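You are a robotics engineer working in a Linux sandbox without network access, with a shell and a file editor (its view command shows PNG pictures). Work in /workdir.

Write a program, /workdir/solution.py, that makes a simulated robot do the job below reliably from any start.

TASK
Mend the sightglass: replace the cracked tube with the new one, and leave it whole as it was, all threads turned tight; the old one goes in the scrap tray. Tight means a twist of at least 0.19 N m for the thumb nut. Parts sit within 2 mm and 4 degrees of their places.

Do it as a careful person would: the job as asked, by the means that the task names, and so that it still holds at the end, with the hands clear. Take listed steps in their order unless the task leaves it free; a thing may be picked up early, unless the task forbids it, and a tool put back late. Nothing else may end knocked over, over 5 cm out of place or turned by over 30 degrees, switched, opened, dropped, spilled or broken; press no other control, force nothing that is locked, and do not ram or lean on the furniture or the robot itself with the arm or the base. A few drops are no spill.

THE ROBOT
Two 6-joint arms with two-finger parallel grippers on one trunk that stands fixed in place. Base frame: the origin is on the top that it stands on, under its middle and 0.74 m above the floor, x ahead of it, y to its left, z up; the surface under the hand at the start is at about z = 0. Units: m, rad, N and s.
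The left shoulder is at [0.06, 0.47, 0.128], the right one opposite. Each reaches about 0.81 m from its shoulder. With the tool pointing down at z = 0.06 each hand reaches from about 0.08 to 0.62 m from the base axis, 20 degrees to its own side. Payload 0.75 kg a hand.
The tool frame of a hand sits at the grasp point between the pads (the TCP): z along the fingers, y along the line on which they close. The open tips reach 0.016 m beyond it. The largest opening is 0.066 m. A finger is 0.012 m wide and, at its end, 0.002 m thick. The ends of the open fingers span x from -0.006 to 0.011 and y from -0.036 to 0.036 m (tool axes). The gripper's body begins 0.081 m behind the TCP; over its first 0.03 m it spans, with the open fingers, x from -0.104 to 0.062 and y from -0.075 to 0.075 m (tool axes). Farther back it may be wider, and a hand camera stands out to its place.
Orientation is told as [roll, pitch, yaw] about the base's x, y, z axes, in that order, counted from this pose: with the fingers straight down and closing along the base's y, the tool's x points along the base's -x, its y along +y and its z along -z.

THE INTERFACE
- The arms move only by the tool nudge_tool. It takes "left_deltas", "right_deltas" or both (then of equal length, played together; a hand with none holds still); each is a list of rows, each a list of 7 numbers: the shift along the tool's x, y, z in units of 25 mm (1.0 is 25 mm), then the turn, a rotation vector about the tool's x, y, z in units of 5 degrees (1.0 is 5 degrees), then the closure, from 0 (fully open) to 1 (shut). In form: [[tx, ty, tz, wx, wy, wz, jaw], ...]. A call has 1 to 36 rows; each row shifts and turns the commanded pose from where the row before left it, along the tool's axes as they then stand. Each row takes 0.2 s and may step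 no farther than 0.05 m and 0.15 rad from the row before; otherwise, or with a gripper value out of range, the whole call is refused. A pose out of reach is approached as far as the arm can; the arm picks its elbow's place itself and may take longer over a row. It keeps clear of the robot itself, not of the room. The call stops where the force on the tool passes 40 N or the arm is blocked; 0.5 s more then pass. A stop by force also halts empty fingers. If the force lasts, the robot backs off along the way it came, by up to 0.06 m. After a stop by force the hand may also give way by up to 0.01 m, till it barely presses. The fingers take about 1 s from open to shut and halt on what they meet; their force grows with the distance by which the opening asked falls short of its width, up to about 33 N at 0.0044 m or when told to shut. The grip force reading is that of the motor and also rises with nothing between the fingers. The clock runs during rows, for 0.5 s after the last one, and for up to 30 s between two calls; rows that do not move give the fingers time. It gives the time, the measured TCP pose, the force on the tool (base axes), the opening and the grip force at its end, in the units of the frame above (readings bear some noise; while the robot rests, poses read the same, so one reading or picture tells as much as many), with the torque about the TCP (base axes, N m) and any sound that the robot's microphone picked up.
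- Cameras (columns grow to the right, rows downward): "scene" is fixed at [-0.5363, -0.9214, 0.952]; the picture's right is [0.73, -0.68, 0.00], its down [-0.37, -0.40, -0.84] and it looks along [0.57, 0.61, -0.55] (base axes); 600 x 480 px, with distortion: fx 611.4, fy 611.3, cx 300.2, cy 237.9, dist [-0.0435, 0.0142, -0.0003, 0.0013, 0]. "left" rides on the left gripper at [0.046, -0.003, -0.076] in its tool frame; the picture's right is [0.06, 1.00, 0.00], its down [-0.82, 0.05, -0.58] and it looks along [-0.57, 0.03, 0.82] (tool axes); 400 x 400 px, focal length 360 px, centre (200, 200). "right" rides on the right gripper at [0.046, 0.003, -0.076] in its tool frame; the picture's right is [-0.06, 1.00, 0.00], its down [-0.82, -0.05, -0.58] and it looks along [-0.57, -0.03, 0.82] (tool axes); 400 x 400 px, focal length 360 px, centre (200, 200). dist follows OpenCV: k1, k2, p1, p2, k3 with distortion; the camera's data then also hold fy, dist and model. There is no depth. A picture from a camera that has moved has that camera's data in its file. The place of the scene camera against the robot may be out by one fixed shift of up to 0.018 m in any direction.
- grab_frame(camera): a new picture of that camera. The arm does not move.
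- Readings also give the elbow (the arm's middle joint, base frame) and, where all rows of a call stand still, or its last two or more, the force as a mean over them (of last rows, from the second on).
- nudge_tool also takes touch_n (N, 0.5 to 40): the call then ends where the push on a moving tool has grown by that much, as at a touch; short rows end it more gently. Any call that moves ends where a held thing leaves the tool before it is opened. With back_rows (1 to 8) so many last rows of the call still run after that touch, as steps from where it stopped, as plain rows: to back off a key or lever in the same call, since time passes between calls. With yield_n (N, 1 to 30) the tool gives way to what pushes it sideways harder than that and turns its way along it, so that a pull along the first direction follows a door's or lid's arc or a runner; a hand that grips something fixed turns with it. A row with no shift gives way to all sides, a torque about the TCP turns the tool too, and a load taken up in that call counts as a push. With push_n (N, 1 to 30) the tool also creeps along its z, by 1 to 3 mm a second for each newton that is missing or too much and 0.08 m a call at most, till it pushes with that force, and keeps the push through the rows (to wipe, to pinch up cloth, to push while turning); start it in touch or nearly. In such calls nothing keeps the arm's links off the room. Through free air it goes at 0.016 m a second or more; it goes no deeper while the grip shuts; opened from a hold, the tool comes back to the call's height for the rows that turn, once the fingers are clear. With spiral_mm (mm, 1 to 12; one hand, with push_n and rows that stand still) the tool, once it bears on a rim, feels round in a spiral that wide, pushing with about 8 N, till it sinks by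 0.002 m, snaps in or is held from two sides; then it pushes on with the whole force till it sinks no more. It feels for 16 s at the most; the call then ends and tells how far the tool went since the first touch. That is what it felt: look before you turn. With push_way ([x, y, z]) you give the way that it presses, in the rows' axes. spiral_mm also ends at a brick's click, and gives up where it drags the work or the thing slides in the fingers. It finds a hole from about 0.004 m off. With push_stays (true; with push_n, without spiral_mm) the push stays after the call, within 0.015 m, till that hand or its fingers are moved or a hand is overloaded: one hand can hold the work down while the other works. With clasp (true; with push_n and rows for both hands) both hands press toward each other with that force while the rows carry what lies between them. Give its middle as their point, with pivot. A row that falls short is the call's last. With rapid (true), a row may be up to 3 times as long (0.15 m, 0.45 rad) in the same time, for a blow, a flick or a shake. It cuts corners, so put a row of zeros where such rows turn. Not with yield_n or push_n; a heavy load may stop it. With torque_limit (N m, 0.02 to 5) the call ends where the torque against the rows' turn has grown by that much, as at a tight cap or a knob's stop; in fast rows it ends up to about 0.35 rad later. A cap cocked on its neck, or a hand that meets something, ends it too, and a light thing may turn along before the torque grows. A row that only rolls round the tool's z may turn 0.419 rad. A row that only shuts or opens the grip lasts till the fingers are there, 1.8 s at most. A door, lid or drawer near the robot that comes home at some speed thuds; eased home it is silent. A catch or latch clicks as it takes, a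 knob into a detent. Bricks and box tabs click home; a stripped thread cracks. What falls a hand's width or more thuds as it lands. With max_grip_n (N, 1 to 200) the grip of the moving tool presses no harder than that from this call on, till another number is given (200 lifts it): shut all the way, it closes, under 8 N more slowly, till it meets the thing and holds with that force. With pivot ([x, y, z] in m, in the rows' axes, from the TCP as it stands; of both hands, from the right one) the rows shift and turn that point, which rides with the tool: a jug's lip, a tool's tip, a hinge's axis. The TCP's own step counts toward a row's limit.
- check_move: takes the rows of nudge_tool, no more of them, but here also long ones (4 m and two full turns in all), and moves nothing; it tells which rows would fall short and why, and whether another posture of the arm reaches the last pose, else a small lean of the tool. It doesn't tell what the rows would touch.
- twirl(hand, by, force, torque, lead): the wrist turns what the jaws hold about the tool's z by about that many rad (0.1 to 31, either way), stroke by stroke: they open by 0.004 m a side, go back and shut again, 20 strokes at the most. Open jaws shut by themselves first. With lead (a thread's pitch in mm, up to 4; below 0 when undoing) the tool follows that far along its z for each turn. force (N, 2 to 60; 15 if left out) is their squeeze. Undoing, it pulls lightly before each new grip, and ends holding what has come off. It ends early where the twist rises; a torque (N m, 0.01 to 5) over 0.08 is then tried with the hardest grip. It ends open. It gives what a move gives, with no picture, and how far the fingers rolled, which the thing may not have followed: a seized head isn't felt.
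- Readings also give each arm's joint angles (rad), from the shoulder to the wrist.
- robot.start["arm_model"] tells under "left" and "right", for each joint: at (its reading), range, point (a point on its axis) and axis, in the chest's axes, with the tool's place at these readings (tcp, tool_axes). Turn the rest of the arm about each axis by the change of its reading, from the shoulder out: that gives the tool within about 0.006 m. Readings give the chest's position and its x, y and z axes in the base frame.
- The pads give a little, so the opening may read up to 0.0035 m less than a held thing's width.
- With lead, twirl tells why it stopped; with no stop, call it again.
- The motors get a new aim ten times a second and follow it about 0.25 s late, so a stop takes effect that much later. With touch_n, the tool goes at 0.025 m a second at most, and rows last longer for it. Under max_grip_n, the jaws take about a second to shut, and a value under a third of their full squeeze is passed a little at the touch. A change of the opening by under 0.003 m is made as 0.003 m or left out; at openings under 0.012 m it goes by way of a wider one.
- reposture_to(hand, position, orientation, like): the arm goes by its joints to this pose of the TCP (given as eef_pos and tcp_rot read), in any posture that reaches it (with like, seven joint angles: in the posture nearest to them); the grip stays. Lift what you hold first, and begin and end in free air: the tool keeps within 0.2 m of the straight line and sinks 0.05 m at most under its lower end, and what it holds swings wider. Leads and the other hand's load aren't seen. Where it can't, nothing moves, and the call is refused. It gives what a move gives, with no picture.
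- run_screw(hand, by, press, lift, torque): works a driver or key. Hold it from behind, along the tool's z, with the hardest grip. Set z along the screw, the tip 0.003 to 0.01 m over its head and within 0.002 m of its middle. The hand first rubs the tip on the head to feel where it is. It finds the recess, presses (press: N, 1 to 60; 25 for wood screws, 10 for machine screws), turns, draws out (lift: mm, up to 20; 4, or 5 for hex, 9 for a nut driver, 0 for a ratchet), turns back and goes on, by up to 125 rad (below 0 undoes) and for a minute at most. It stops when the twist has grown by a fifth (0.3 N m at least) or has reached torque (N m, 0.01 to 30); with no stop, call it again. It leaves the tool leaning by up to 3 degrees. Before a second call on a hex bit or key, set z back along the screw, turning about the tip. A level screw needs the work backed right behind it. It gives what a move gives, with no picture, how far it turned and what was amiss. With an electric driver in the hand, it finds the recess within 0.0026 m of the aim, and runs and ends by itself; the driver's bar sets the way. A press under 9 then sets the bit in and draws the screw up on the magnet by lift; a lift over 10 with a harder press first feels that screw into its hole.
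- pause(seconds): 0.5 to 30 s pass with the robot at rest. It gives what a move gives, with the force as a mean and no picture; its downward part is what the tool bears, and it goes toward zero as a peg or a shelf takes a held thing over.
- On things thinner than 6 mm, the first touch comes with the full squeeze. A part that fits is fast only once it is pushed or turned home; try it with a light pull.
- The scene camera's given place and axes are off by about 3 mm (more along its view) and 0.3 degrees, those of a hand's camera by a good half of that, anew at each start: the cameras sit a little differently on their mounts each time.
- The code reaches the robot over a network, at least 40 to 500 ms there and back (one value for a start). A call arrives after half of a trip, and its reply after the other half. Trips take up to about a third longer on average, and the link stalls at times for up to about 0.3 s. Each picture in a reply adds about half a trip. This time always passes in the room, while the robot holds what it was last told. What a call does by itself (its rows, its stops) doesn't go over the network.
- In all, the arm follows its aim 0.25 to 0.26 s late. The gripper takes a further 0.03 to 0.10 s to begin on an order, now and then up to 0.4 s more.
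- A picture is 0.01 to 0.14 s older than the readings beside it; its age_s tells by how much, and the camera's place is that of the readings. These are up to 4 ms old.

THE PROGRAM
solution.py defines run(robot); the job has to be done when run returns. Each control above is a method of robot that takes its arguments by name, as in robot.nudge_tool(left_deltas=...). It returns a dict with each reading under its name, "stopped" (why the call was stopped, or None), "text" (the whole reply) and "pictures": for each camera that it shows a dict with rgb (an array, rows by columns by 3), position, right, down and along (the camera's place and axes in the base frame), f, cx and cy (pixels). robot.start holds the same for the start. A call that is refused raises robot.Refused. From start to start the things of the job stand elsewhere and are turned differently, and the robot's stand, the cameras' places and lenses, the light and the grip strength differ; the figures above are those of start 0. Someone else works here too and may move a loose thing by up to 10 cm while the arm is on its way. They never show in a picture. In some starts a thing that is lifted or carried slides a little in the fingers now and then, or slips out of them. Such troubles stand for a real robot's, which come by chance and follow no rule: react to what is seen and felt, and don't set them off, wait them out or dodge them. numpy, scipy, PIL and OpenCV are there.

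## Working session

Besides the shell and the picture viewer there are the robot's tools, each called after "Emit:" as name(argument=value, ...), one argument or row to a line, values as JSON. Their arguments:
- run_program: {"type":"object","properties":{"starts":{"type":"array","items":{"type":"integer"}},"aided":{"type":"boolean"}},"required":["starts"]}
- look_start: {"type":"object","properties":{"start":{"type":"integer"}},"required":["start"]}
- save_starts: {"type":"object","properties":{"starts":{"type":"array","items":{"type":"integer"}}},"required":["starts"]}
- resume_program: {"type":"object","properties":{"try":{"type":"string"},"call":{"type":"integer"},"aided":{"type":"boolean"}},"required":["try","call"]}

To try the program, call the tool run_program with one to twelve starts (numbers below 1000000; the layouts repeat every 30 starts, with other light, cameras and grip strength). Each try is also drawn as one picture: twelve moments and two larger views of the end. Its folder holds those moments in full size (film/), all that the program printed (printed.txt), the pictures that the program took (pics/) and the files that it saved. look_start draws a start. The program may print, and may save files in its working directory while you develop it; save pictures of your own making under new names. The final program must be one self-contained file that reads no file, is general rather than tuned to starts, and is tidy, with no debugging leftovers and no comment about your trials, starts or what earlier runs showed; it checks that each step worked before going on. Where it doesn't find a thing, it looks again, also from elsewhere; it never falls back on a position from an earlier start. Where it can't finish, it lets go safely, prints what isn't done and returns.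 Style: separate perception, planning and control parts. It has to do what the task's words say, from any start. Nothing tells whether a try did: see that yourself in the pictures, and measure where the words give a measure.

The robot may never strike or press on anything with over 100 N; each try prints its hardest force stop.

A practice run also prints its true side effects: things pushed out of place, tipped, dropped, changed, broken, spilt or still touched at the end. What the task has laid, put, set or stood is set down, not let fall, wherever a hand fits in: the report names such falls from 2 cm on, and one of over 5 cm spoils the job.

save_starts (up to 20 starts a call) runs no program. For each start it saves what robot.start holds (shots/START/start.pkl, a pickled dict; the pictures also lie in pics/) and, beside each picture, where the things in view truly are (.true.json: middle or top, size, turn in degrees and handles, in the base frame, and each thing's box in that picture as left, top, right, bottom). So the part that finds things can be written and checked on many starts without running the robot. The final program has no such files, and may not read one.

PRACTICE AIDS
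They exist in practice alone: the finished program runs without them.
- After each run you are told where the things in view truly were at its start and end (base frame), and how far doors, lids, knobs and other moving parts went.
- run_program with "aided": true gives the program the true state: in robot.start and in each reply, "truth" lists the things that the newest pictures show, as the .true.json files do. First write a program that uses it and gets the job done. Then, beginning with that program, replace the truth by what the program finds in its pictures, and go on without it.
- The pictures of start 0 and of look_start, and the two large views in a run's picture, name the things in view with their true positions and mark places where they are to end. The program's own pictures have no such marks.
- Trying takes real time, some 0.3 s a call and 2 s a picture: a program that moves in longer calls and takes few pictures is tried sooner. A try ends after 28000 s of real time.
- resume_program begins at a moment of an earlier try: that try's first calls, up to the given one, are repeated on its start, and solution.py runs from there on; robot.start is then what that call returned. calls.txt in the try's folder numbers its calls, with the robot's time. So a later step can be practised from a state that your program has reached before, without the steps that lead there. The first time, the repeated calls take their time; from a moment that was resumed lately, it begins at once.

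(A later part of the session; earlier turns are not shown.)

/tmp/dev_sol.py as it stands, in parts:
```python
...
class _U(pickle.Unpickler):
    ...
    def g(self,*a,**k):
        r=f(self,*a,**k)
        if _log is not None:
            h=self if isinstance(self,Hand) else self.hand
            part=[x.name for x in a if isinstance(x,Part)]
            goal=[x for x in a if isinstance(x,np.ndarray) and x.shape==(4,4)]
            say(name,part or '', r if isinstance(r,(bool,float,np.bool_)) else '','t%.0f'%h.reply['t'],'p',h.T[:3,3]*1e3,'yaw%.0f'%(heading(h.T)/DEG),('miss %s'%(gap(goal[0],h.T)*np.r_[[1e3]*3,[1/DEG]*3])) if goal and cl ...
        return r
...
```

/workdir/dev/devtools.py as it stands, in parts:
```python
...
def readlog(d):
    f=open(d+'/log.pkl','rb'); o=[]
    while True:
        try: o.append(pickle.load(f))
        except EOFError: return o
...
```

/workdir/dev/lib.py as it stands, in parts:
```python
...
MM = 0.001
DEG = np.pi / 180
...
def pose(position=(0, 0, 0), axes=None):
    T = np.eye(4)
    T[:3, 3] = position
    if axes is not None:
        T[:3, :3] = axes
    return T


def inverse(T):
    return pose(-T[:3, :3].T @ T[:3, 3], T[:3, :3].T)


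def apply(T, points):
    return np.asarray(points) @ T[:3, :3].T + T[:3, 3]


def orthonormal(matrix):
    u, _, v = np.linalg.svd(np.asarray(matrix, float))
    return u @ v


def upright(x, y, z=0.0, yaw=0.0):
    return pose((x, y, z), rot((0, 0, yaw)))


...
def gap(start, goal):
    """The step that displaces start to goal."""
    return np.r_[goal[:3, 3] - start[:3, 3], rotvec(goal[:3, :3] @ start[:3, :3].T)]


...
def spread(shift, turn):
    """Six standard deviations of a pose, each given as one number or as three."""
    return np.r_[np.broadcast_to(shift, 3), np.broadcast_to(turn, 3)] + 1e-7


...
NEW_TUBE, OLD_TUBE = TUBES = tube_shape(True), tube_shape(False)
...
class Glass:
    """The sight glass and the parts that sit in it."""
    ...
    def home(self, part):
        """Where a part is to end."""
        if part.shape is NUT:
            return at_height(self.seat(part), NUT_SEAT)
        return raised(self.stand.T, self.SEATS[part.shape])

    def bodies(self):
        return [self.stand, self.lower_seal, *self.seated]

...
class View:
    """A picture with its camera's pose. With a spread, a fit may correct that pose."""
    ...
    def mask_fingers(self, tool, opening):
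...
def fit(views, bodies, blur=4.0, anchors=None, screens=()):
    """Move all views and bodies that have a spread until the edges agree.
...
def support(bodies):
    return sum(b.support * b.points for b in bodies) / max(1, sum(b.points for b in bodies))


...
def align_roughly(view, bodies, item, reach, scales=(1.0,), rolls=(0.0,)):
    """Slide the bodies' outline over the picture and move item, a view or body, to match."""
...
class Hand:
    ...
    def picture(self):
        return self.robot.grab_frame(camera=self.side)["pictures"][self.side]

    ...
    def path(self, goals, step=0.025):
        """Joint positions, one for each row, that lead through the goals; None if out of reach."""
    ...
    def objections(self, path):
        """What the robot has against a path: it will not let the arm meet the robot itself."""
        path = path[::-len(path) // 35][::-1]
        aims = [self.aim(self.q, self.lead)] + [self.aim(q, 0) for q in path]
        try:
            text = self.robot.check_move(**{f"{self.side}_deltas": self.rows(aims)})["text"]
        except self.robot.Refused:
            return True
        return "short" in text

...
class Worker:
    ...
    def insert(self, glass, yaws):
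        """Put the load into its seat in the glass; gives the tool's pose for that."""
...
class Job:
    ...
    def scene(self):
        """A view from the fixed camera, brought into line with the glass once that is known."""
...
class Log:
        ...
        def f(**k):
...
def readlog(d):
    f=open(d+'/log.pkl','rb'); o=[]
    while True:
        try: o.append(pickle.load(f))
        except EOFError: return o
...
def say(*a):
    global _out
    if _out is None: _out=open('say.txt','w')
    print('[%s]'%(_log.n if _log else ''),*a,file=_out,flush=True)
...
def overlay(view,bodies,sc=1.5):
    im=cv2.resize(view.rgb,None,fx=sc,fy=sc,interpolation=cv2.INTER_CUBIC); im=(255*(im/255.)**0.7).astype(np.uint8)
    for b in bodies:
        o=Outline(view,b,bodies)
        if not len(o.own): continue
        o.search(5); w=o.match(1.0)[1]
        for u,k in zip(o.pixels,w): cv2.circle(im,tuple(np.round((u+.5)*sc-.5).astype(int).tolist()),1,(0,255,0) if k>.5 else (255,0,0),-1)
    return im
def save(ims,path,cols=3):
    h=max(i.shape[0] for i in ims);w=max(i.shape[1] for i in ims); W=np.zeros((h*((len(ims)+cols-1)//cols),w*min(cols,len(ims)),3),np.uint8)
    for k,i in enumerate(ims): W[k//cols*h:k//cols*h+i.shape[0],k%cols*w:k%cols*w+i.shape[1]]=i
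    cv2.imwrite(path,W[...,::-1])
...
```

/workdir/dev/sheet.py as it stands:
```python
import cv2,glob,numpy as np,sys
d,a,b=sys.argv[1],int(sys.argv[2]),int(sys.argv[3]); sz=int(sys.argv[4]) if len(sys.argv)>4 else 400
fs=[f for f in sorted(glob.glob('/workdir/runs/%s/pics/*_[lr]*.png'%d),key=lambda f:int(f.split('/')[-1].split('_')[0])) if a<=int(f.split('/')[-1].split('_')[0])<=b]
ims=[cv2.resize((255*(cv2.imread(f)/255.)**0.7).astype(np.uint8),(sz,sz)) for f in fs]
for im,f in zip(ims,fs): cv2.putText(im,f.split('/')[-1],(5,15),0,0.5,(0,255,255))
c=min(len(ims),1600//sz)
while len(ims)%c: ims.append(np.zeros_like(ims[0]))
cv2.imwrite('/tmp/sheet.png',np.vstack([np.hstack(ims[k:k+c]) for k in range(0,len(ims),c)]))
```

```bash
cd /workdir; sed -n 95,185p src/30_perception.py; cat src/40_planning.py | sed -n 1,213p
```

```text
        strength[printed], fitting[printed] = blue[printed], True
        a, b, c = strength[:, :-2], strength[:, 1:-1], strength[:, 2:]
        peak = (b > a) & (b >= c) & (b > 0.5) & fitting[:, 1:-1]
        offset = t[1:-1] + 0.25 * (a - c) / np.minimum(a - 2 * b + c, -1e-6)
        return np.where(peak, offset, 0), np.where(peak, b ** 2 / (b ** 2 + 4), 0)


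class Outline:
    """The edge points of one body that a view should show."""

    def __init__(self, view, body, others=(), spacing=5.0, clipped=True):
        eye = view.T[:3, 3]
        distance = np.linalg.norm(body.T[:3, 3] - eye)
        step = np.clip(spacing * distance / view.focal[0], 0.8 * MM, 8 * MM)
        own, tangents, outward, contrast = body.shape.edges(apply(inverse(body.T), eye), step)
        points = apply(body.T, own)
        keep = view.shows(points) | (not clipped)
        for other in {body, *others}:
            back = inverse(other.T)
            keep &= ~other.shape.hides(apply(back, points), apply(back, eye))
        self.view, self.body = view, body
        self.own, self.contrast, points = own[keep], contrast[keep], points[keep]
        self.pixels = view.project(points)
        t, o = (view.project(points + 1e-4 * v[keep] @ body.T[:3, :3].T) - self.pixels
                for v in (tangents, outward))
        normals = np.c_[t[:, 1], -t[:, 0]] / (np.linalg.norm(t, axis=1)[:, None] + 1e-12)
        self.normals = normals * np.where((normals * o).sum(1) < 0, -1, 1)[:, None]
        self.offsets = self.strengths = None

    def search(self, reach):
        self.offsets, self.strengths = self.view.edge_candidates(
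            self.pixels, self.normals, self.contrast, reach)

    def match(self, sigma):
        """Each point's distance to its edge, the trust in that, and its pixels per metre."""
        view, points = self.view, apply(self.body.T, self.own)
        moved = ((view.project(points) - self.pixels) * self.normals).sum(1)
        miss = self.offsets - moved[:, None]
        weight = self.strengths * np.exp(-0.5 * (miss / sigma) ** 2)
        if sigma < 2.5:
            weight = weight * (weight == weight.max(1, keepdims=True))
        total = weight.sum(1)
        X, n = view.local(points), self.normals * view.focal
        depth = np.maximum(X[:, 2:], 1e-3)
        slope = np.c_[n, -(n * X[:, :2] / depth).sum(1)] / depth @ view.T[:3, :3].T
        return (weight * miss).sum(1) / (total + 1e-9), total / (total + 0.15), slope, points


def fit(views, bodies, blur=4.0, anchors=None, screens=()):
    """Move all views and bodies that have a spread until the edges agree.

    blur is how many pixels the first guess may be off by; anchors are the poses that the
    spreads refer to, where these differ from the first guess; screens only hide edges.
    """
    free = [item for item in [*views, *bodies] if item.spread is not None]
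    anchors = {**{item: item.T for item in free}, **(anchors or {})}
    columns = {item: slice(6 * k, 6 * k + 6) for k, item in enumerate(free)}
    prior = np.concatenate([np.zeros(0)] + [item.spread ** -2.0 for item in free])
    stages = [s for s in (12.0, 8.0, 5.0, 3.0, 2.0, 1.4) if s <= blur] + [1.0, 1.0]
    for sigma in stages:
        outlines = [Outline(view, body, [*bodies, *screens]) for view in views for body in bodies]
        outlines = [outline for outline in outlines if len(outline.own)]
        for outline in outlines:
            outline.search(int(3 * sigma) + 2)
        for _ in range(4):
            H, g = np.zeros((len(prior), len(prior))), np.zeros(len(prior))
            trusts = {body: [np.zeros(0)] for body in bodies}
            for outline in outlines:
                miss, trust, slope, points = outline.match(sigma)
                trusts[outline.body].append(trust)
                J = np.zeros((len(miss), len(prior)))
                for item, sign in ((outline.view, -1), (outline.body, 1)):
                    if item in columns:
                        lever = np.cross(points - item.T[:3, 3], slope)
                        J[:, columns[item]] = sign * np.c_[slope, lever]
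                weight = trust / (4 * sigma ** 2)
                H += J.T @ (J * weight[:, None])
                g += J.T @ (weight * miss)
            if not free:
                break
            strayed = np.concatenate([gap(anchors[item], item.T) for item in free])
            step = np.linalg.solve(H + np.diag(prior), g - prior * strayed)
            for item in free:
                item.T = displaced(item.T, step[columns[item]])
                item.information = H[columns[item], columns[item]]
    for body in bodies:
        trust = np.concatenate(trusts[body])
        body.points, body.support = len(trust), trust.sum() / max(len(trust), 1)


def support(bodies):


# --------------------------------------------------------------------------------------
# Planning: room for the hands, routes, grips and places to put things
# --------------------------------------------------------------------------------------

ANY_YAW = np.arange(0, 360, 15) * DEG
CARRYING_HEIGHT = 0.095

# Grips for a part on its side: the hand's turn from the part's heading, and its lean.
STRAIGHT = [(0, 0), (np.pi, 0)]
LEANING = [(0, 35 * DEG), (np.pi, -55 * DEG)]


class Unfinished(Exception):
    """A step that could not be done."""


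class Unreachable(Unfinished):
    """A pose that the hand cannot get to."""


class Bench:
    """What stands where."""

    def __init__(self, hands):
        self.things = [Body(MAST, np.eye(4))]
        self.things += [Body(ARM_BASE, upright(*hand.chain.points[0, :2])) for hand in hands]
        self.bare_within = None
        self.snags = []

    def without(self, *things):
        return [thing for thing in self.things if thing not in things]

    def distances(self, points, *ignored):
        return np.min([thing.shape.distance(apply(inverse(thing.T), points))
                       for thing in self.without(*ignored)], axis=0)

    def clearance(self, points, *ignored):
        return self.distances(points, *ignored).min()

    def snags_near(self, T):
        """How often a hand has not got through to about this pose; the very pose counts twice."""
        steps = [gap(snag, T) for snag in self.snags]
        return sum(np.linalg.norm(step[:3]) < 0.01 and np.linalg.norm(step[3:]) < angle * DEG
                   for step in steps for angle in (5, 40))

    def rule_out(self, spot):
        """Put nothing at this spot any more."""
        self.bare_within[np.linalg.norm(TABLE[:, :2] - spot[:2, 3], axis=1) < 0.035] = 0

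    def free_places(self, part, centre, reach, step):
        """Places round centre where a part could stand without being in another thing."""
        places = grid(centre * (1, 1, 0), reach, step)
        return places[self.distances(places + (0, 0, 2 * MM), part) > 0.008]


def routes(bench, hand, goal, lift, trail):
    """Ways to goal, by lift higher than what is in the way asks for: direct, then detours.

    The last of them first go back along the hand's trail, which leads out of a tight corner.
    """
    hull = hand.hull()

    def room(T):
        return bench.clearance(apply(T, hull), hand.load)

    def lowest(T, margin):
        z = CARRYING_HEIGHT + T[2, 3] - apply(T, hull)[:, 2].min()
        while z < 0.33 and room(at_height(T, z)) < margin:
            z += 0.006
        return z

    counts = sorted({min(count, len(trail)) for count in (0, 3, 8, 16)})
    for count, margin, radius in product(counts, (0.014, 0.004), (np.inf, 0.3, 0.24, 0.18)):
        back = trail[::-1][:count]
        if not all(room(T) > 2 * MM for T in back):
            return
        start = back[-1] if back else hand.T
        stations = [start]
        for corner in (hand.drawn_in(start, radius), hand.drawn_in(goal, radius), goal):
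            corner = at_height(corner, start[2, 3])
            if np.abs(gap(stations[-1], corner)).max() > 1e-4:
                stations += hand.stations(stations[-1], corner, 0.022, 0.13)
        needs = ndimage.maximum_filter1d([lowest(T, margin) for T in stations], 3)
        needs[0], needs[-1] = max(needs[0], start[2, 3]), max(needs[-1], goal[2, 3])
        rising, falling = np.maximum.accumulate(needs), np.maximum.accumulate(needs[::-1])[::-1]
        apart = np.abs(np.subtract.outer(*[np.arange(len(needs))] * 2))
        heights = (np.minimum(rising, falling) - 0.015 * apart).max(1) + lift
        way = [at_height(T, z) for T, z in zip(stations, heights)]
        if min(map(room, way)) > min(0.01, room(way[0]), room(way[-1])) - 2 * MM:
            yield back + way + [goal]


def possible(bench, hand, T, hull, ignored, rise, room=0.0, spare=0.2):
    """Whether the hand has that much room at T, and can be lifted from there by rise.

    The arms keep off their outer sides, where no camera has looked.
    """
    outward, points = hand.bearing(T) * np.sign(hand.chain.points[0, 1]), apply(T, hull)
    return (outward < 45 * DEG and abs(hand.roll_at(T)) < 2.7
            and min(0.73 - np.abs(points[:, 1]).max(), bench.clearance(points, *ignored)) > room
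            and hand.reaches(raised(T, rise), spare))


def best_pose(bench, hand, poses, hull, ignored=(), rise=0.0, liked=None, work=np.eye(4)):
    """The pose with enough room, in line with the work, and near the liked or present heading."""
    def merit(T):
        if liked is None:
            turning = 0.002 * abs(hand.roll_at(T) - hand.roll_at(hand.T))
        else:
            turning = 0.01 * abs(wrapped(heading(T) - liked))
        return (min(bench.clearance(apply(T, hull), *ignored), 0.025)
                - turning - 0.1 * tilt(inverse(work) @ T) - 0.04 * bench.snags_near(T))

    poses = sorted(poses, key=merit, reverse=True)
    for margin, spare in ((0.02, 0.2), (0.005, 0.06)):
        for T in poses:
            if (possible(bench, hand, T, hull, ignored, rise, spare=spare)
                    and hand.keeps_clear(T, margin)):
                return T
    raise Unreachable(f"the {hand.side} hand has no room to get there")


def table_grips(part):
    """The poses for gripping a part on the table: straight down, or leaning for more reach."""
    if part.toppled:
        return part.side_grips(part.T, STRAIGHT if part.shape is OLD_TUBE else LEANING + STRAIGHT)
    yaws = heading(part.T) + THIRDS if part.shape is FLANGE else ANY_YAW
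    leans = [0, -15, -30, 20, 35] + ([] if part.shape is UPPER_SEAL else [-45, -55])
    return [part.grip_pose(yaw, lean=lean * DEG) for lean in leans for yaw in yaws]


def placings(bench, hand, spot):
    """The poses for standing the load at a spot; what is held crosswise is laid there instead.

    Unless it is the cracked tube, it is laid so that a leaning hand can take it and stand it up.
    """
    part = hand.load
    if tilt(part.hold) < 65 * DEG:
        return [part.held_pose(yaw, spot) for yaw in ANY_YAW]
    rests = [spot @ upright(0, 0, 0, yaw) @ ON_ITS_SIDE[part.shape] for yaw in ANY_YAW]
    hull = swept_hull(part.opening)
    return [rest @ inverse(part.hold) for rest in rests if part.shape is OLD_TUBE
            or any(possible(bench, hand, T, hull, [part], CARRYING_HEIGHT, 0.01)
                   for T in part.side_grips(rest, LEANING))]


def quarter_turn(T, yaw):
    """The poses that take a corner of the fingertips through a quarter turn about a place."""
    return [pointing_down(T[:3, 3], yaw) @ pose(axes=rot((0, lean, 0))) @ pose((-0.009, 0, -0.015))
            for lean in np.linspace(-55, 35, 7) * DEG]


def turning_yaw(bench, hand, part, spot, room):
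    """A heading at which the hand has that much room to stand a seal on its edge, or None.

    Headed straight away from its base, the wrist would have to pass its stretched pose.
    """
    hull = swept_hull(JAW_TRAVEL)
    for yaw in hand.bearing(spot) + ANY_YAW[2:-1]:
        poses = (quarter_turn(at_height(spot, 0.0055), yaw)[:1]
                 + quarter_turn(at_height(spot, 0.025), yaw)[3::3])
        if (all(possible(bench, hand, T, hull, [part], 0.06, room, 0.1 + 5 * room) for T in poses)
                and all(hand.keeps_clear(T, 0.015 + room) for T in poses)):
            return yaw
    return None


def turning_spot(bench, hand, part):
    """A bare place close to a seal, with room to stand it on its edge and tip it over."""
    places = TABLE[(bench.bare_within > 0.04) & (bench.distances(TABLE, part) > 0.045)]
    spots = [pose(place) for place in places if 0.21 < hand.radius(pose(place)) < 0.5]
    spots.sort(key=lambda spot: np.linalg.norm(gap(spot, part.T)[:3]))
    for room, spot in [*product([0.018], spots[::3]), *product([0.007], spots)]:
        if turning_yaw(bench, hand, part, spot, room) is not None:
            return spot
    raise Unfinished(f"there is no room to turn the {part.name} over")


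def vantage(bench, hand, place, height):
    """A pose from which the hand's camera has a free view of a place on the table."""
    place = place * (1, 1, 0)
    poses = [pointing_down(place + (0, 0, height) - 0.35 * height * direction(yaw), yaw)
             for yaw in ANY_YAW[::2]]
    screens = [(thing.shape, inverse(thing.T)) for thing in bench.things
               if thing.shape.distance(apply(inverse(thing.T), [place])) > 0.01]
    poses = [T for T in poses if not any(
        shape.hides(apply(back, [place]), (back @ T @ hand.calibration.mount)[:3, 3])
        for shape, back in screens)]
    return best_pose(bench, hand, poses, hand.hull())


def parking_spot(bench, giver, taker, part, near):
    """A bare place close to near, where one hand can put the part down and one can take it."""
    hull, fingers = part.shape.hull(), hand_hull(JAW_TRAVEL)
    places = TABLE[bench.bare_within > np.hypot(*hull[:, :2].T).max() + 0.012]
    places = sorted(places, key=lambda place: np.linalg.norm(place[:2] - near[:2]))

    def has_room(hand, spot, leans, room):
        grips = (part.grip_pose(yaw, spot, lean) for lean in leans for yaw in ANY_YAW[::2])
        return sum(possible(bench, hand, T, fingers, [part], CARRYING_HEIGHT + 0.015, room / 2)
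                   for T in grips) > 60 * room

    for room, nearest, farthest, leans in ((0.05, 0.22, 0.52, [0]), (0.03, 0.21, 0.53, [0]),
                                           (0.015, 0.18, 0.54, [0]),
                                           (0.015, 0.18, 0.6, [-15 * DEG, -30 * DEG])):
        for spot in map(pose, places):
            if (nearest < giver.radius(spot) < 0.54 and nearest < taker.radius(spot) < farthest
                    and bench.clearance(apply(spot, hull), part) > room
                    and has_room(giver, spot, [0], room) and has_room(taker, spot, leans, room)):
                return spot
    raise Unfinished(f"there is no free place for the {part.name}")
```

```bash
cd /workdir; cat dev/devtools.py; cat build.sh; ls runs/*/log.pkl | wc -l; ls runs/*/log.pkl | sed 's/runs\///; s/\/log.pkl//' | sort -n | tail -70 | tr '\n' ' '; cat dev/cen.sh; cat dev/cling.py
```

```text
# ---------------- dev tools ----------------
import pickle, json, sys, os, time
np.set_printoptions(precision=2, suppress=True, linewidth=220)
class Log:
    def __init__(s,robot,replay=None):
        s._r=robot; s.start=robot.start; s.Refused=robot.Refused; s.n=0; s.t=0; s.old=[]
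        if replay:
            L=readlog('/workdir/runs/'+replay[0]); s.start=L[0][2]; s.old=L[1:replay[1]+1]
        s.truth=s.start.get('truth')
        s._f=open('log.pkl','wb'); s.note('start',{},s.start)
    def note(s,name,k,r):
        pickle.dump((name,k,r),s._f); s._f.flush()
    def __getattr__(s,name):
        def f(**k):
            if s.n<len(s.old):
                n0,k0,r=s.old[s.n]
                if n0!=name: raise RuntimeError('replay differs at %d: %s %s'%(s.n+1,n0,name))
            else:
                try: r=getattr(s._r,name)(**k)
                except s.Refused as e: r=dict(refused=str(e))
            s.n+=1; s.note(name,k,r)
            if 'refused' in r: raise s.Refused(r['refused'])
            s.truth=r.get('truth',s.truth); s.t=r.get('t',s.t); return r
        return f
def readlog(d):
    f=open(d+'/log.pkl','rb'); o=[]
    while True:
        try: o.append(pickle.load(f))
        except EOFError: return o
_out=None; _log=None
def say(*a):
    global _out
    if _out is None: _out=open('say.txt','w')
    print('[%s]'%(_log.n if _log else ''),*a,file=_out,flush=True)
def extra(r): return [l for l in r['text'].split('\n') if not l.startswith(('left_','right_','t:','chest','left joints','right joints'))]
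def show(h,tag='',goal=None):
    r=h.reply; T=h.T
    say(tag,'t',r['t'],'p',T[:3,3]*1e3,'yaw %.1f tilt %.1f'%(heading(T)/DEG,tilt(T)/DEG),'' if goal is None else 'miss %s'%(gap(goal,T)*np.r_[[1e3]*3,[1/DEG]*3]),'w',h.opening,'g',h.reading('grasp_force'),'F',h.reading('contact_force'),'T',h.reading('ft_torque'),r['stopped'] or '',extra(r) or '')
def truths(log,names=('nut','flange','seal','tube')):
    return '; '.join('%s %s y%s t%s'%(t['name'],t['centre'],t['yaw'],t['tilt']) for t in log.truth if any(n in t['name'] for n in names) and 'centre' in t)
def overlay(view,bodies,sc=1.5):
    im=cv2.resize(view.rgb,None,fx=sc,fy=sc,interpolation=cv2.INTER_CUBIC); im=(255*(im/255.)**0.7).astype(np.uint8)
    for b in bodies:
        o=Outline(view,b,bodies)
        if not len(o.own): continue
        o.search(5); w=o.match(1.0)[1]
        for u,k in zip(o.pixels,w): cv2.circle(im,tuple(np.round((u+.5)*sc-.5).astype(int).tolist()),1,(0,255,0) if k>.5 else (255,0,0),-1)
    return im
def save(ims,path,cols=3):
    h=max(i.shape[0] for i in ims);w=max(i.shape[1] for i in ims); W=np.zeros((h*((len(ims)+cols-1)//cols),w*min(cols,len(ims)),3),np.uint8)
    for k,i in enumerate(ims): W[k//cols*h:k//cols*h+i.shape[0],k%cols*w:k%cols*w+i.shape[1]]=i
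    cv2.imwrite(path,W[...,::-1])
class _P(pickle.Pickler):
    def persistent_id(s,o):
        if isinstance(o,Log): return ('robot',)
        if isinstance(o,type) and globals().get(o.__name__) is o and o.__module__==Log.__module__: return ('g',o.__name__)
        if isinstance(o,(Shape,)) or type(o).__name__=='Kind':
            for n,v in list(globals().items()):
                if v is o: return ('g',n)
class _U(pickle.Unpickler):
    def persistent_load(s,p): return s.robot if p[0]=='robot' else globals()[p[1]]
def checkpoint(robot,state,tag=''):
    _P(open('ck_%d.pkl'%robot.n,'wb')).dump((robot.start,state)); say('CHECKPOINT',robot.n,tag)
def restore(robot,run,n):
    u=_U(open('/workdir/runs/%s/ck_%d.pkl'%(run,n),'rb')); u.robot=robot; start,state=u.load()
    if robot is not None: robot.start=start; robot.n=n
    state[0].bench.__dict__.setdefault('snags',[])
    for w in (state[0].left,state[0].right): w.__dict__.setdefault('trail',[])
    for t in [*state[0].bench.things,state[0].new_tube]:
        if isinstance(t,Part): t.__dict__.setdefault('upturned',False)
    return state
#!/bin/bash
cd /workdir; if [ -z "$1" ]; then cat src/*.py > solution.py; else cat src/*.py dev/devtools.py "$@" > solution.py; fi; cat src/*.py dev/devtools.py > dev/lib.py; python3 -m py_compile solution.py
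310
091_start209 091_start300 091_start315 091_start325 091_start328 091_start340 092_start328 093_start328 094_start328 095_start328 096_start328 097_start328 098_start343 099_start340 100_start343 101_start209 102_start315 103_start325 104_start315 105_start325 106_start300 107_start340 108_start315 109_start325 110_start315 111_start300 112_start340 113_start340 114_start340 115_start340 116_start209 117_start209 118_start300 119_start209 120_start300 121_start325 124_start276 128_start276 129_start276 130_start315 131_start276 132_start315 133_start320 134_start185 135_start330 136_start321 137_start276 138_start276 139_start276 140_start320 141_start276 142_start276 143_start276 145_start285 145_start295 145_start296 148_start296 149_start285 152_start285 153_start285 154_start285 155_start276 155_start285 156_start296 157_start285 158_start295 159_start285 160_start295 161_start3 161_start8 for d in /workdir/runs/$1_start*; do echo ${d##*_}; grep -E "CENTRE|FAILED|NOTE (dropped|seated)|press_seal" $d/say.txt | grep -vE "CENTRE.*(nut|flange)" | sed 's/CENTRE //; s/centre_tube/c/; s/sees_seated/S/; s/new tube/T/; s/upper seal/U/; s/TRUE.*foot//; s/^\[[0-9]*\]//; s/ 0\.[0-9]*\/[0-9]* handz [0-9.]*//; s/  */ /g' | cut -c1-100; done
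import sys,glob,re,pickle; sys.path.insert(0,'dev')
from lib import *
out=[]
for d in sorted(glob.glob('runs/0[3-7]*/')):
    try: txt=open(d+'say.txt',errors='ignore').read()
    except: continue
    ns=[int(m.group(1)) for m in re.finditer(r"draw_out .*\n(?:.*fit find_hold.*\n)*\[(\d+)\]   hold cracked tube",txt)]
    if not ns or 'take_nuts_off' not in txt or not txt.startswith('[0]'): continue
    L=readlog(d); st=L[0][2]
    class R: start=st
    h=Hand(R,'left'); h.find_mount(st['pictures']['left'])
    for n in ns:
        r=L[n][2]
        if 'pictures' not in r: continue
        w=[x[2]['left_width'] for x in L[n-3:n] if 'left_width' in x[2]][-1]
        view=View(r['pictures']['left'],h.calibration.mount); view.mask_fingers(np.eye(4),w)
        p=Part('t',OLD_TUBE,np.eye(4)); p.hold=inverse(p.grip_pose(0)); p.T=find_hold(view,p)
        S=[(t['centre'][2],t['tilt']) for t in r.get('truth',[]) if t['name']=='rubber seal' and t['centre'][2]>.03]
        out.append((d[5:-1],n,r['pictures']['left'],h.calibration.mount,p.T,S))
pickle.dump(out,open('/tmp/cling.pkl','wb')); print(len(out))
```

```bash
cd /workdir; cat > /tmp/st1.py <<'E'
import sys,re,glob,os; sys.path.insert(0,'dev')
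from lib import *
for d in ['145_start285','145_start295','145_start296','124_start276','161_start3','161_start8']+[os.path.basename(x) for x in sorted(glob.glob('runs/091_*'))]:
    txt=open('runs/%s/say.txt'%d,errors='ignore').read()
    m={s:int(n) for n,s in re.findall(r'\[(\d+)\] ===== (\w+)',txt)}
    if 'take_seal_off' not in m: print(d,'-'); continue
    L=readlog('runs/'+d)
    a,b=m['take_seal_off'],m.get('take_tube_out',len(L))
    print(d,a,b)
    row=[]
    for n in range(a,min(b,len(L))):
        r=L[n][2]
        if L[n][0]!='nudge_tool' or 'truth' not in r: continue
        T=[t for t in r['truth'] if 'cracked' in t['name']]
        S=[t for t in r['truth'] if t['name']=='rubber seal' and t['centre'][2]>.03]
        if T: row.append('%d:w%.1f T%s/%s S%s'%(n,r['left_width']*1e3,T[0]['foot_top_z'][0],T[0]['tilt'],[s['foot_top_z'][0] for s in S]))
    print('  '+' | '.join(row[4:18]))
E
python3 /tmp/st1.py 2>&1 | cut -c1-900; python3 - <<'E'
import sys; sys.path.insert(0,'/workdir/dev')
from lib import *
L=readlog('/workdir/runs/145_start285'); print([t for t in L[230][2]['truth']][:12])
E
```

```text
145_start285 240 274
  247:w22.0 T0.061/0 S[0.058, 0.129] | 248:w22.0 T0.061/0 S[0.058, 0.129] | 249:w22.0 T0.061/0 S[0.058, 0.129] | 250:w22.0 T0.061/0 S[0.058, 0.129] | 251:w6.8 T0.061/0 S[0.058, 0.129] | 252:w6.8 T0.061/1 S[0.058, 0.131] | 253:w6.8 T0.061/0 S[0.058, 0.134] | 254:w6.8 T0.061/0 S[0.058, 0.14] | 257:w6.8 T0.061/0 S[0.058, 0.057] | 259:w6.8 T0.061/0 S[0.048] | 260:w6.8 T0.061/0 S[0.039] | 261:w6.8 T0.061/0 S[0.036] | 262:w6.8 T0.061/0 S[0.033] | 263:w6.8 T0.061/0 S[]
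145_start295 259 295
  266:w21.6 T0.061/0 S[0.058, 0.129] | 267:w21.6 T0.061/0 S[0.058, 0.129] | 268:w21.6 T0.061/0 S[0.058, 0.129] | 269:w21.6 T0.061/0 S[0.058, 0.129] | 270:w21.6 T0.061/0 S[0.058, 0.129] | 271:w21.6 T0.061/0 S[0.058, 0.129] | 272:w7.0 T0.061/1 S[0.058, 0.129] | 273:w7.0 T0.061/0 S[0.058, 0.131] | 274:w7.0 T0.061/0 S[0.058, 0.136] | 275:w7.0 T0.061/0 S[0.058, 0.139] | 278:w7.0 T0.061/0 S[0.058, 0.055] | 280:w7.0 T0.061/0 S[0.044] | 281:w7.0 T0.061/0 S[0.037] | 282:w7.0 T0.061/0 S[0.034]
145_start296 262 296
  269:w22.3 T0.061/0 S[0.058, 0.129] | 270:w22.3 T0.061/0 S[0.058, 0.129] | 271:w22.3 T0.061/0 S[0.058, 0.129] | 272:w6.9 T0.061/1 S[0.058, 0.129] | 273:w6.9 T0.061/1 S[0.058, 0.13] | 274:w6.9 T0.061/0 S[0.058, 0.136] | 275:w6.9 T0.061/0 S[0.058, 0.139] | 278:w6.9 T0.061/0 S[0.058, 0.054] | 280:w6.9 T0.061/0 S[0.044] | 281:w6.9 T0.061/0 S[0.036] | 282:w6.9 T0.061/0 S[0.033] | 283:w6.9 T0.061/0 S[0.028] | 284:w6.9 T0.061/0 S[0.029] | 285:w6.9 T0.061/0 S[]
124_start276 228 262
  235:w22.6 T0.061/0 S[0.058, 0.129] | 236:w22.6 T0.061/0 S[0.058, 0.129] | 237:w22.6 T0.061/0 S[0.058, 0.129] | 238:w22.6 T0.061/0 S[0.058, 0.129] | 239:w6.9 T0.061/1 S[0.058, 0.129] | 240:w6.9 T0.061/2 S[0.058, 0.13] | 241:w6.9 T0.061/0 S[0.058, 0.133] | 242:w6.9 T0.061/0 S[0.058, 0.139] | 245:w6.9 T0.061/0 S[0.058, 0.055] | 247:w6.9 T0.061/0 S[0.044] | 248:w6.9 T0.061/0 S[0.037] | 249:w6.9 T0.061/0 S[0.033] | 250:w6.9 T0.061/0 S[0.03] | 251:w6.9 T0.061/0 S[]
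161_start3 250 291
  257:w22.0 T0.061/0 S[0.058, 0.129] | 258:w22.0 T0.061/0 S[0.058, 0.129] | 259:w22.0 T0.061/0 S[0.058, 0.129] | 260:w22.0 T0.061/0 S[0.058, 0.129] | 261:w22.0 T0.061/0 S[0.058, 0.129] | 262:w22.0 T0.061/0 S[0.058, 0.129] | 263:w22.0 T0.061/0 S[0.058, 0.129] | 264:w22.0 T0.061/0 S[0.058, 0.129] | 265:w6.9 T0.061/0 S[0.058, 0.129] | 266:w6.9 T0.061/0 S[0.058, 0.132] | 267:w6.9 T0.061/0 S[0.058, 0.134] | 268:w6.9 T0.061/0 S[0.058, 0.138] | 269:w6.9 T0.061/0 S[0.058, 0.142] | 270:w6.9 T0.061/0 S[0.058, 0.147]
161_start8 238 279
  245:w22.4 T0.061/0 S[0.058, 0.129] | 246:w22.4 T0.061/0 S[0.058, 0.129] | 247:w22.4 T0.061/0 S[0.058, 0.129] | 248:w22.4 T0.061/0 S[0.058, 0.129] | 249:w22.4 T0.061/0 S[0.058, 0.129] | 250:w22.4 T0.061/0 S[0.058, 0.129] | 251:w22.4 T0.061/0 S[0.058, 0.129] | 252:w22.4 T0.061/0 S[0.058, 0.129] | 253:w7.0 T0.061/0 S[0.058, 0.129] | 254:w7.0 T0.061/0 S[0.058, 0.13] | 255:w7.0 T0.061/0 S[0.058, 0.136] | 256:w7.0 T0.061/0 S[0.058, 0.141] | 257:w7.0 T0.061/0 S[0.058, 0.144] | 258:w7.0 T0.061/0 S[0.058, 0.147]
091_start209 228 265
  235:w21.6 T0.061/0 S[0.058, 0.129] | 236:w21.6 T0.061/0 S[0.058, 0.129] | 237:w21.6 T0.061/0 S[0.058, 0.129] | 238:w21.6 T0.061/0 S[0.058, 0.129] | 239:w21.6 T0.061/0 S[0.058, 0.129] | 240:w21.6 T0.061/0 S[0.058, 0.129] | 241:w21.6 T0.061/0 S[0.058, 0.129] | 242:w6.9 T0.061/1 S[0.058, 0.128] | 243:w6.9 T0.061/0 S[0.058, 0.132] | 244:w6.7 T0.061/0 S[0.058, 0.136] | 245:w6.7 T0.061/0 S[0.058, 0.138] | 248:w6.7 T0.061/0 S[0.058, 0.055] | 250:w6.7 T0.061/0 S[0.044] | 251:w6.7 T0.061/0 S[0.038]
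091_start300 238 272
  245:w22.4 T0.061/0 S[0.058, 0.129] | 246:w22.4 T0.061/0 S[0.058, 0.129] | 247:w22.4 T0.061/0 S[0.058, 0.129] | 248:w6.8 T0.061/1 S[0.058, 0.129] | 249:w6.8 T0.061/1 S[0.058, 0.13] | 250:w6.8 T0.061/0 S[0.058, 0.135] | 251:w6.8 T0.061/0 S[0.058, 0.138] | 254:w6.8 T0.061/0 S[0.058, 0.057] | 256:w6.8 T0.061/0 S[0.045] | 257:w6.8 T0.061/0 S[0.038] | 258:w6.8 T0.061/0 S[0.033] | 259:w6.8 T0.061/0 S[0.03] | 260:w6.8 T0.061/0 S[0.032] | 261:w6.8 T0.061/0 S[]
091_start315 264 300
  271:w21.6 T0.061/0 S[0.058, 0.129] | 272:w21.6 T0.061/0 S[0.058, 0.129] | 273:w21.6 T0.061/0 S[0.058, 0.129] | 274:w21.6 T0.061/0 S[0.058, 0.129] | 275:w21.6 T0.061/0 S[0.058, 0.129] | 276:w21.6 T0.061/0 S[0.058, 0.129] | 277:w21.6 T0.061/0 S[0.058, 0.129] | 278:w21.6 T0.061/0 S[0.058, 0.129] | 279:w6.8 T0.061/1 S[0.058, 0.129] | 280:w6.8 T0.061/0 S[0.058, 0.133] | 281:w6.8 T0.061/0 S[0.058, 0.136] | 282:w6.8 T0.061/0 S[0.058, 0.139] | 285:w6.8 T0.061/0 S[0.058, 0.056] | 287:w6.8 T0.061/0 S[0.046]
091_start325 251 284
  258:w22.3 T0.061/0 S[0.058, 0.129] | 259:w22.3 T0.061/0 S[0.058, 0.129] | 260:w22.3 T0.061/0 S[0.058, 0.129] | 261:w22.3 T0.061/0 S[0.058, 0.129] | 262:w22.3 T0.061/0 S[0.058, 0.129] | 263:w6.8 T0.061/0 S[0.058, 0.129] | 264:w6.8 T0.061/0 S[0.058, 0.131] | 265:w6.8 T0.061/0 S[0.058, 0.136] | 266:w6.8 T0.061/0 S[0.058, 0.141] | 269:w6.8 T0.061/0 S[0.058, 0.057] | 271:w6.8 T0.061/0 S[0.058, 0.045] | 272:w6.8 T0.061/0 S[0.058, 0.037] | 273:w6.8 T0.061/0 S[0.058, 0.031] | 274:w6.8 T0.061/0 S[0.058, 0.031]
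091_start328 258 290
  265:w21.5 T0.061/0 S[0.058, 0.129] | 266:w21.5 T0.061/0 S[0.058, 0.129] | 267:w21.5 T0.061/0 S[0.058, 0.129] | 268:w7.0 T0.061/1 S[0.058, 0.129] | 269:w6.9 T0.061/1 S[0.058, 0.13] | 270:w6.9 T0.061/0 S[0.058, 0.135] | 271:w6.9 T0.061/0 S[0.058, 0.138] | 274:w6.9 T0.061/0 S[0.058, 0.052] | 276:w6.9 T0.061/0 S[0.043] | 277:w6.9 T0.061/0 S[0.036] | 278:w6.9 T0.061/0 S[0.033] | 279:w6.9 T0.061/0 S[0.03] | 280:w6.9 T0.061/0 S[] | 281:w6.9 T0.061/0 S[]
091_start340 264 298
  271:w22.6 T0.061/0 S[0.058, 0.129] | 272:w22.6 T0.061/0 S[0.058, 0.129] | 273:w22.6 T0.061/0 S[0.058, 0.129] | 274:w22.6 T0.061/0 S[0.058, 0.129] | 275:w22.6 T0.061/0 S[0.058, 0.129] | 276:w22.6 T0.061/0 S[0.058, 0.129] | 277:w6.8 T0.061/1 S[0.058, 0.129] | 278:w6.8 T0.061/0 S[0.058, 0.131] | 279:w6.8 T0.061/0 S[0.058, 0.134] | 280:w6.8 T0.061/0 S[0.058, 0.139] | 283:w6.8 T0.061/0 S[0.058, 0.056] | 285:w6.8 T0.061/0 S[0.058, 0.044] | 286:w6.8 T0.061/0 S[0.058, 0.038] | 287:w6.8 T0.061/0 S[0.058, 0.033]
[{'name': 'new tube', 'centre': [0.248, 0.438, 0.038], 'size': [0.044, 0.044, 0.076], 'yaw': 176.0, 'tilt': 0, 'foot_top_z': [0.0, 0.076]}, {'name': 'top flange', 'centre': [0.187, 0.291, 0.023], 'size': [0.104, 0.104, 0.033], 'yaw': -90.0, 'tilt': 0, 'foot_top_z': [0.006, 0.04]}, {'name': 'thumb nut', 'centre': [-0.023, 0.175, 0.018], 'size': [0.026, 0.026, 0.036], 'yaw': -31.0, 'tilt': 0, 'foot_top_z': [0.0, 0.036]}, {'name': 'thumb nut', 'centre': [-0.055, 0.245, 0.018], 'size': [0.026, 0.026, 0.036], 'yaw': -36.0, 'tilt': 0, 'foot_top_z': [0.0, 0.036]}, {'name': 'thumb nut', 'centre': [-0.106, 0.305, 0.018], 'size': [0.026, 0.026, 0.036], 'yaw': -63.0, 'tilt': 0, 'foot_top_z': [0.0, 0.036]}, {'name': 'cracked tube', 'centre': [0.17, 0.11, 0.099], 'size': [0.044, 0.044, 0.076], 'yaw':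 -90.0, 'tilt': 0, 'foot_top_z': [0.061, 0.137]}, {'name': 'scrap tray', 'top': [0.086, -0.194, 0.004], 'size': [0.144, 0.114], 'yaw': -64.0}, {'name': 'leaflet', 'centre': [0.437, 0.276, 0.133], 'size': [0.42, 0.193, 0.265], 'yaw': -108.0, 'tilt': 0, 'foot_top_z': [0.0, 0.265]}, {'name': 'can bell', 'centre': [-0.1, 0.09, 0.015], 'size': [0.052, 0.052, 0.03], 'yaw': -77.0, 'tilt': 0, 'foot_top_z': [0.0, 0.03]}]
```

```bash
cd /workdir; sed -n 232,306p runs/162_start360/calls.txt | tr '\n' ';' | sed 's/nudge_tool/n/g; s/check_move/c/g; s/grab_frame/GRAB/g; s/ s / /g'; echo; ls runs/162_start360/pics | grep -v json | tr '\n' ' '; python3 dev/sheet.py 162_start360 245 345 400
```

```text
232 440.3 n;233 441.1 n;234 442.4 n;235 444.0 n;236 444.2 c;237 444.5 c;238 449.1 n;239 449.3 GRAB;240 451.0 n;241 453.5 n;242 454.9 n;243 456.4 n;244 457.9 n;245 459.3 n;246 460.6 n;247 461.8 n;248 463.2 n;249 464.5 n;250 465.7 n;251 467.0 n;252 468.2 n;253 468.5 c;254 468.7 c;255 473.3 n;256 473.5 GRAB;257 475.5 n;258 476.9 n;259 478.4 n;260 479.9 n;261 481.3 n;262 483.0 n;263 484.4 n;264 485.9 n;265 487.3 n;266 488.6 n;267 489.8 n;268 491.1 n;269 492.3 n;270 493.2 n;271 494.4 n;272 496.1 n;273 496.3 c;274 496.5 c;275 502.1 n;276 502.3 GRAB;277 503.0 c;278 503.3 c;279 506.6 n;280 507.8 n;281 510.3 n;282 511.8 n;283 513.2 n;284 514.6 n;285 516.1 n;286 517.6 n;287 518.8 n;288 520.1 n;289 521.3 n;290 522.6 n;291 523.8 n;292 525.1 n;293 526.4 n;294 527.2 n;295 528.5 n;296 529.8 n;297 531.0 n;298 532.3 n;299 534.7 n;300 534.9 GRAB;301 535.4 c;302 535.7 c;303 540.7 n;304 540.9 GRAB;305 542.7 n;306 544.1 n;
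000_left.png 000_right.png 000_scene.png 001_scene.png 005_left.png 008_left.png 012_left.png 015_left.png 019_left.png 022_left.png 023_scene.png 027_left.png 030_left.png 034_left.png 035_scene.png 040_left.png 044_left.png 090_left.png 111_left.png 157_left.png 181_left.png 216_left.png 236_left.png 255_left.png 277_left.png 295_left.png 316_left.png 342_left.png 346_left.png 363_left.png 374_left.png 398_left.png 406_left.png 411_left.png 415_left.png 431_left.png 451_left.png 455_left.png 477_left.png 495_left.png 499_left.png 518_left.png 536_left.png 
```

View /tmp/sheet.png

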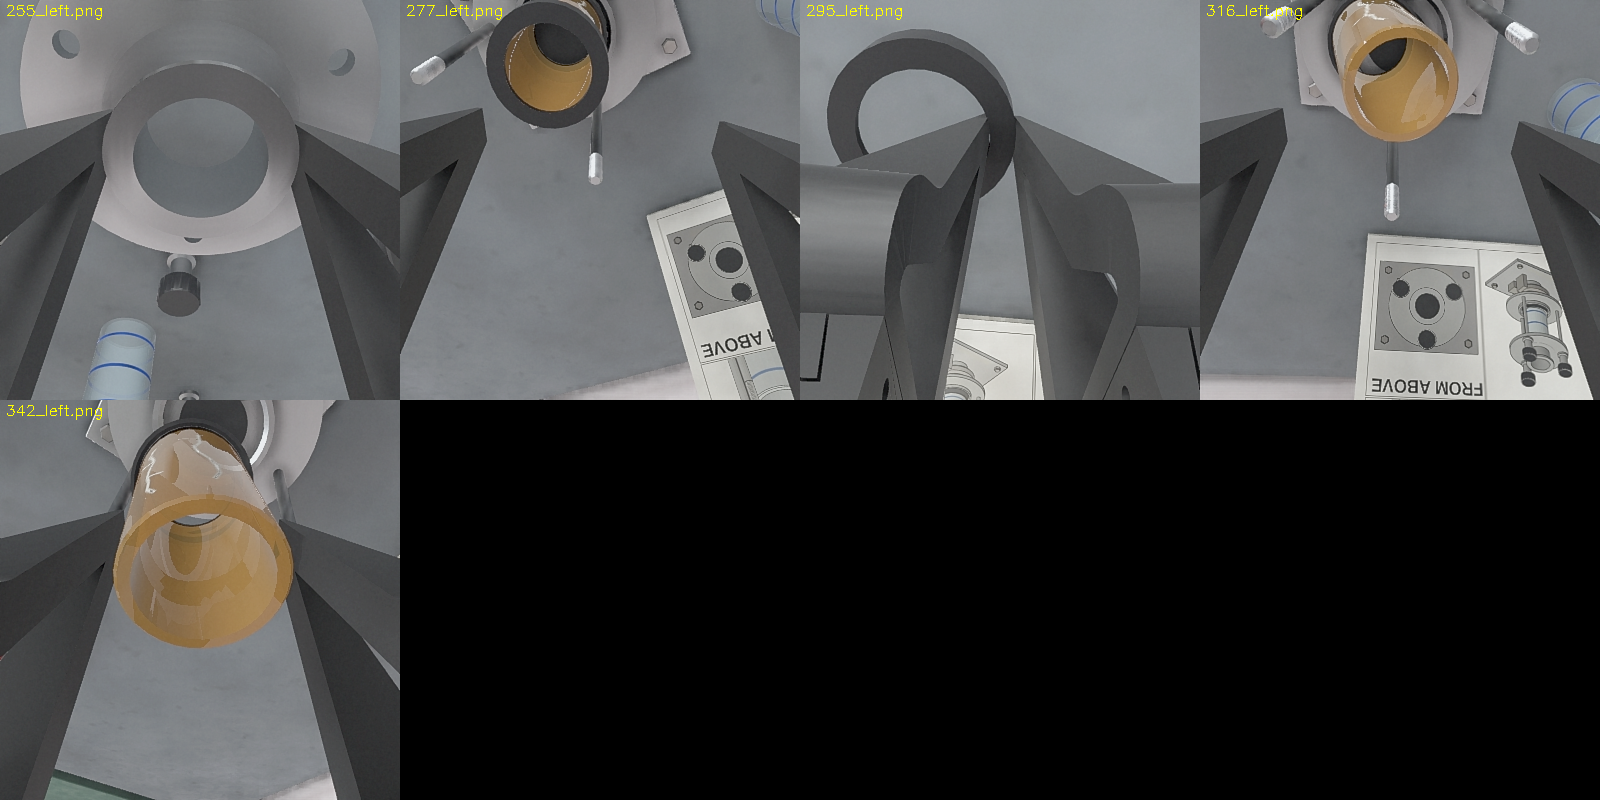

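```bash
cd /workdir; cat > /tmp/m365.py <<'E'
import sys,re,glob,os,json; sys.path.insert(0,'dev')
from lib import *
def pic(d,n,side='left'):
    j=json.load(open('runs/%s/pics/%03d_%s.json'%(d,n,side))); j['rgb']=cv2.imread('runs/%s/pics/%03d_%s.png'%(d,n,side))[...,::-1].copy(); return j
if __name__=='__main__':
  d='162_start365'
  import pickle
  tj=glob.glob('shots/*/pics/*scene.true.json')
  tj=[f for f in tj if int(f.split('/')[1])%30==5][0]
  T=json.load(open(tj)); T=T if isinstance(T,list) else T.get('things',T)
  print([t for t in T if 'sight' in t['name'] or 'cracked' in t['name'] or 'nut' in t['name']])
E
python3 /tmp/m365.py; ls shots | tr '\n' ' '; ls shots/5 shots/5/* | head -20
```

```text
[{'name': 'thumb nut', 'centre': [0.214, 0.11, 0.164], 'size': [0.026, 0.026, 0.036], 'yaw': -90.0, 'tilt': 0, 'foot_top_z': [0.146, 0.182], 'box': [260, 247, 274, 263]}, {'name': 'thumb nut', 'centre': [0.148, 0.148, 0.164], 'size': [0.026, 0.026, 0.036], 'yaw': -90.0, 'tilt': 0, 'foot_top_z': [0.146, 0.182], 'box': [250, 282, 264, 298]}, {'name': 'thumb nut', 'centre': [0.148, 0.072, 0.164], 'size': [0.026, 0.026, 0.036], 'yaw': -90.0, 'tilt': 0, 'foot_top_z': [0.146, 0.182], 'box': [288, 270, 301, 287]}, {'name': 'cracked tube', 'centre': [0.17, 0.11, 0.099], 'size': [0.044, 0.044, 0.076], 'yaw': -90.0, 'tilt': 0, 'foot_top_z': [0.061, 0.137], 'box': [265, 271, 281, 282]}]
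0 1 10 11 12 13 14 15 16 17 18 19 2 20 21 22 23 24 25 26 27 28 29 3 4 5 6 7 8 9 shots/5/start.pkl

shots/5:
pics
start.pkl

shots/5/pics:
000_left.json
000_left.png
000_left.true.json
000_right.json
000_right.png
000_right.true.json
000_scene.json
000_scene.png
000_scene.true.json
```

```bash
cd /workdir; cat > /tmp/m365b.py <<'E'
import sys; sys.path.insert(0,'/tmp')
from m365 import *
d='162_start365'; ims=[]
for n,w,seal in ((463,.0427,0),(469,.0427,0),(472,.0427,0),(476,.058,0),(495,.007,0),(521,.04,1),(533,.04,1),(537,.066,1),(557,.007,0),(576,.022,1),(580,.066,1),(616,.04,1),(633,.04,1)):
    p=pic(d,n); g=Glass(upright(.17,.11,0,0),NEW_TUBE); g.seated=[g.tube]+[g.upper_seal]*seal
    v=View(p,spread=spread(0.015,4*DEG)); mount=pose((0.046,-0.003,-0.076),orthonormal(np.array([[0.06,1,0],[-.82,.05,-.58],[-.57,.03,.82]]).T))
    v.mask_fingers(v.T@inverse(mount),w); e=v.T
    B=g.bodies(); align_roughly(v,B,v,60,np.linspace(.94,1.06,5),np.linspace(-.1,.1,7)); fit([v],B,5.0,{v:e})
    for b in g.seated: b.spread=spread((1.5*MM,1.5*MM,1*MM),(0.5*DEG,0.5*DEG,0))
    fit([v],B,3.0,{v:e})
    print(n,'sup %.2f'%support(B),*['%s %s top %s %.2f |'%(b.name[:5],gap(g.home(b),b.T)*np.r_[[1e3]*3,[1/DEG]*3],(apply(b.T,(0,0,.0755))[:2]-(.17,.11))*1e3 if b is g.tube else '',b.support) for b in g.seated])
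    ims.append(overlay(v,B,1.0))
save(ims,'/tmp/o.png',5)
E
python3 /tmp/m365b.py
```

```text
463 sup 0.76 crack [-1.01  0.36  0.8   0.12  0.13  0.  ] top [-0.84  0.2 ] 0.77 |
469 sup 0.74 crack [ 0.45 -0.73  2.54 -0.09  0.01 -0.  ] top [ 0.47 -0.61] 0.74 |
472 sup 0.75 crack [ 0.23 -0.66  3.14 -0.31  0.04 -0.  ] top [ 0.28 -0.25] 0.75 |
476 sup 0.75 crack [ 0.95 -1.04  0.74 -0.1  -0.01 -0.  ] top [ 0.93 -0.91] 0.78 |
495 sup 0.56 crack [-0.19  0.35 -0.94 -0.78 -0.12  0.  ] top [-0.34  1.38] 0.58 |
521 sup 0.74 crack [ 1.06 -0.87  0.79 -0.09 -0.21 -0.  ] top [ 0.78 -0.75] 0.78 | upper [ 0.67 -1.93 -0.12 -0.13  0.09  0.  ] top  0.81 |
533 sup 0.76 crack [ 0.51 -1.27  1.03  0.03 -0.06  0.  ] top [ 0.43 -1.31] 0.79 | upper [ 0.77 -2.44  0.36 -0.11  0.08 -0.  ] top  0.81 |
537 sup 0.79 crack [ 0.52 -1.46  0.37 -0.01 -0.18  0.  ] top [ 0.29 -1.45] 0.76 | upper [ 0.74 -2.24  0.11  0.02  0.05 -0.  ] top  0.84 |
557 sup 0.55 crack [-0.26 -0.06 -0.88 -0.46 -0.68 -0.  ] top [-1.15  0.55] 0.59 |
576 sup 0.80 crack [ 0.62 -1.56  0.68 -0.03 -0.14 -0.  ] top [ 0.44 -1.51] 0.81 | upper [ 0.34 -2.36 -0.02  0.03  0.18  0.  ] top  0.83 |
580 sup 0.78 crack [ 0.55 -1.52  0.28  0.02 -0.19 -0.  ] top [ 0.3  -1.54] 0.79 | upper [ 0.39 -2.23  0.09  0.03  0.07  0.  ] top  0.83 |
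616 sup 0.76 crack [-0.02 -1.39  1.04  0.08 -0.07  0.  ] top [-0.12 -1.5 ] 0.80 | upper [ 0.11 -1.92  0.27 -0.1   0.09 -0.  ] top  0.82 |
633 sup 0.75 crack [-0.   -1.56  0.84  0.02 -0.03  0.  ] top [-0.04 -1.59] 0.79 | upper [ 0.25 -1.93  0.1  -0.08  0.07 -0.  ] top  0.81 |
```

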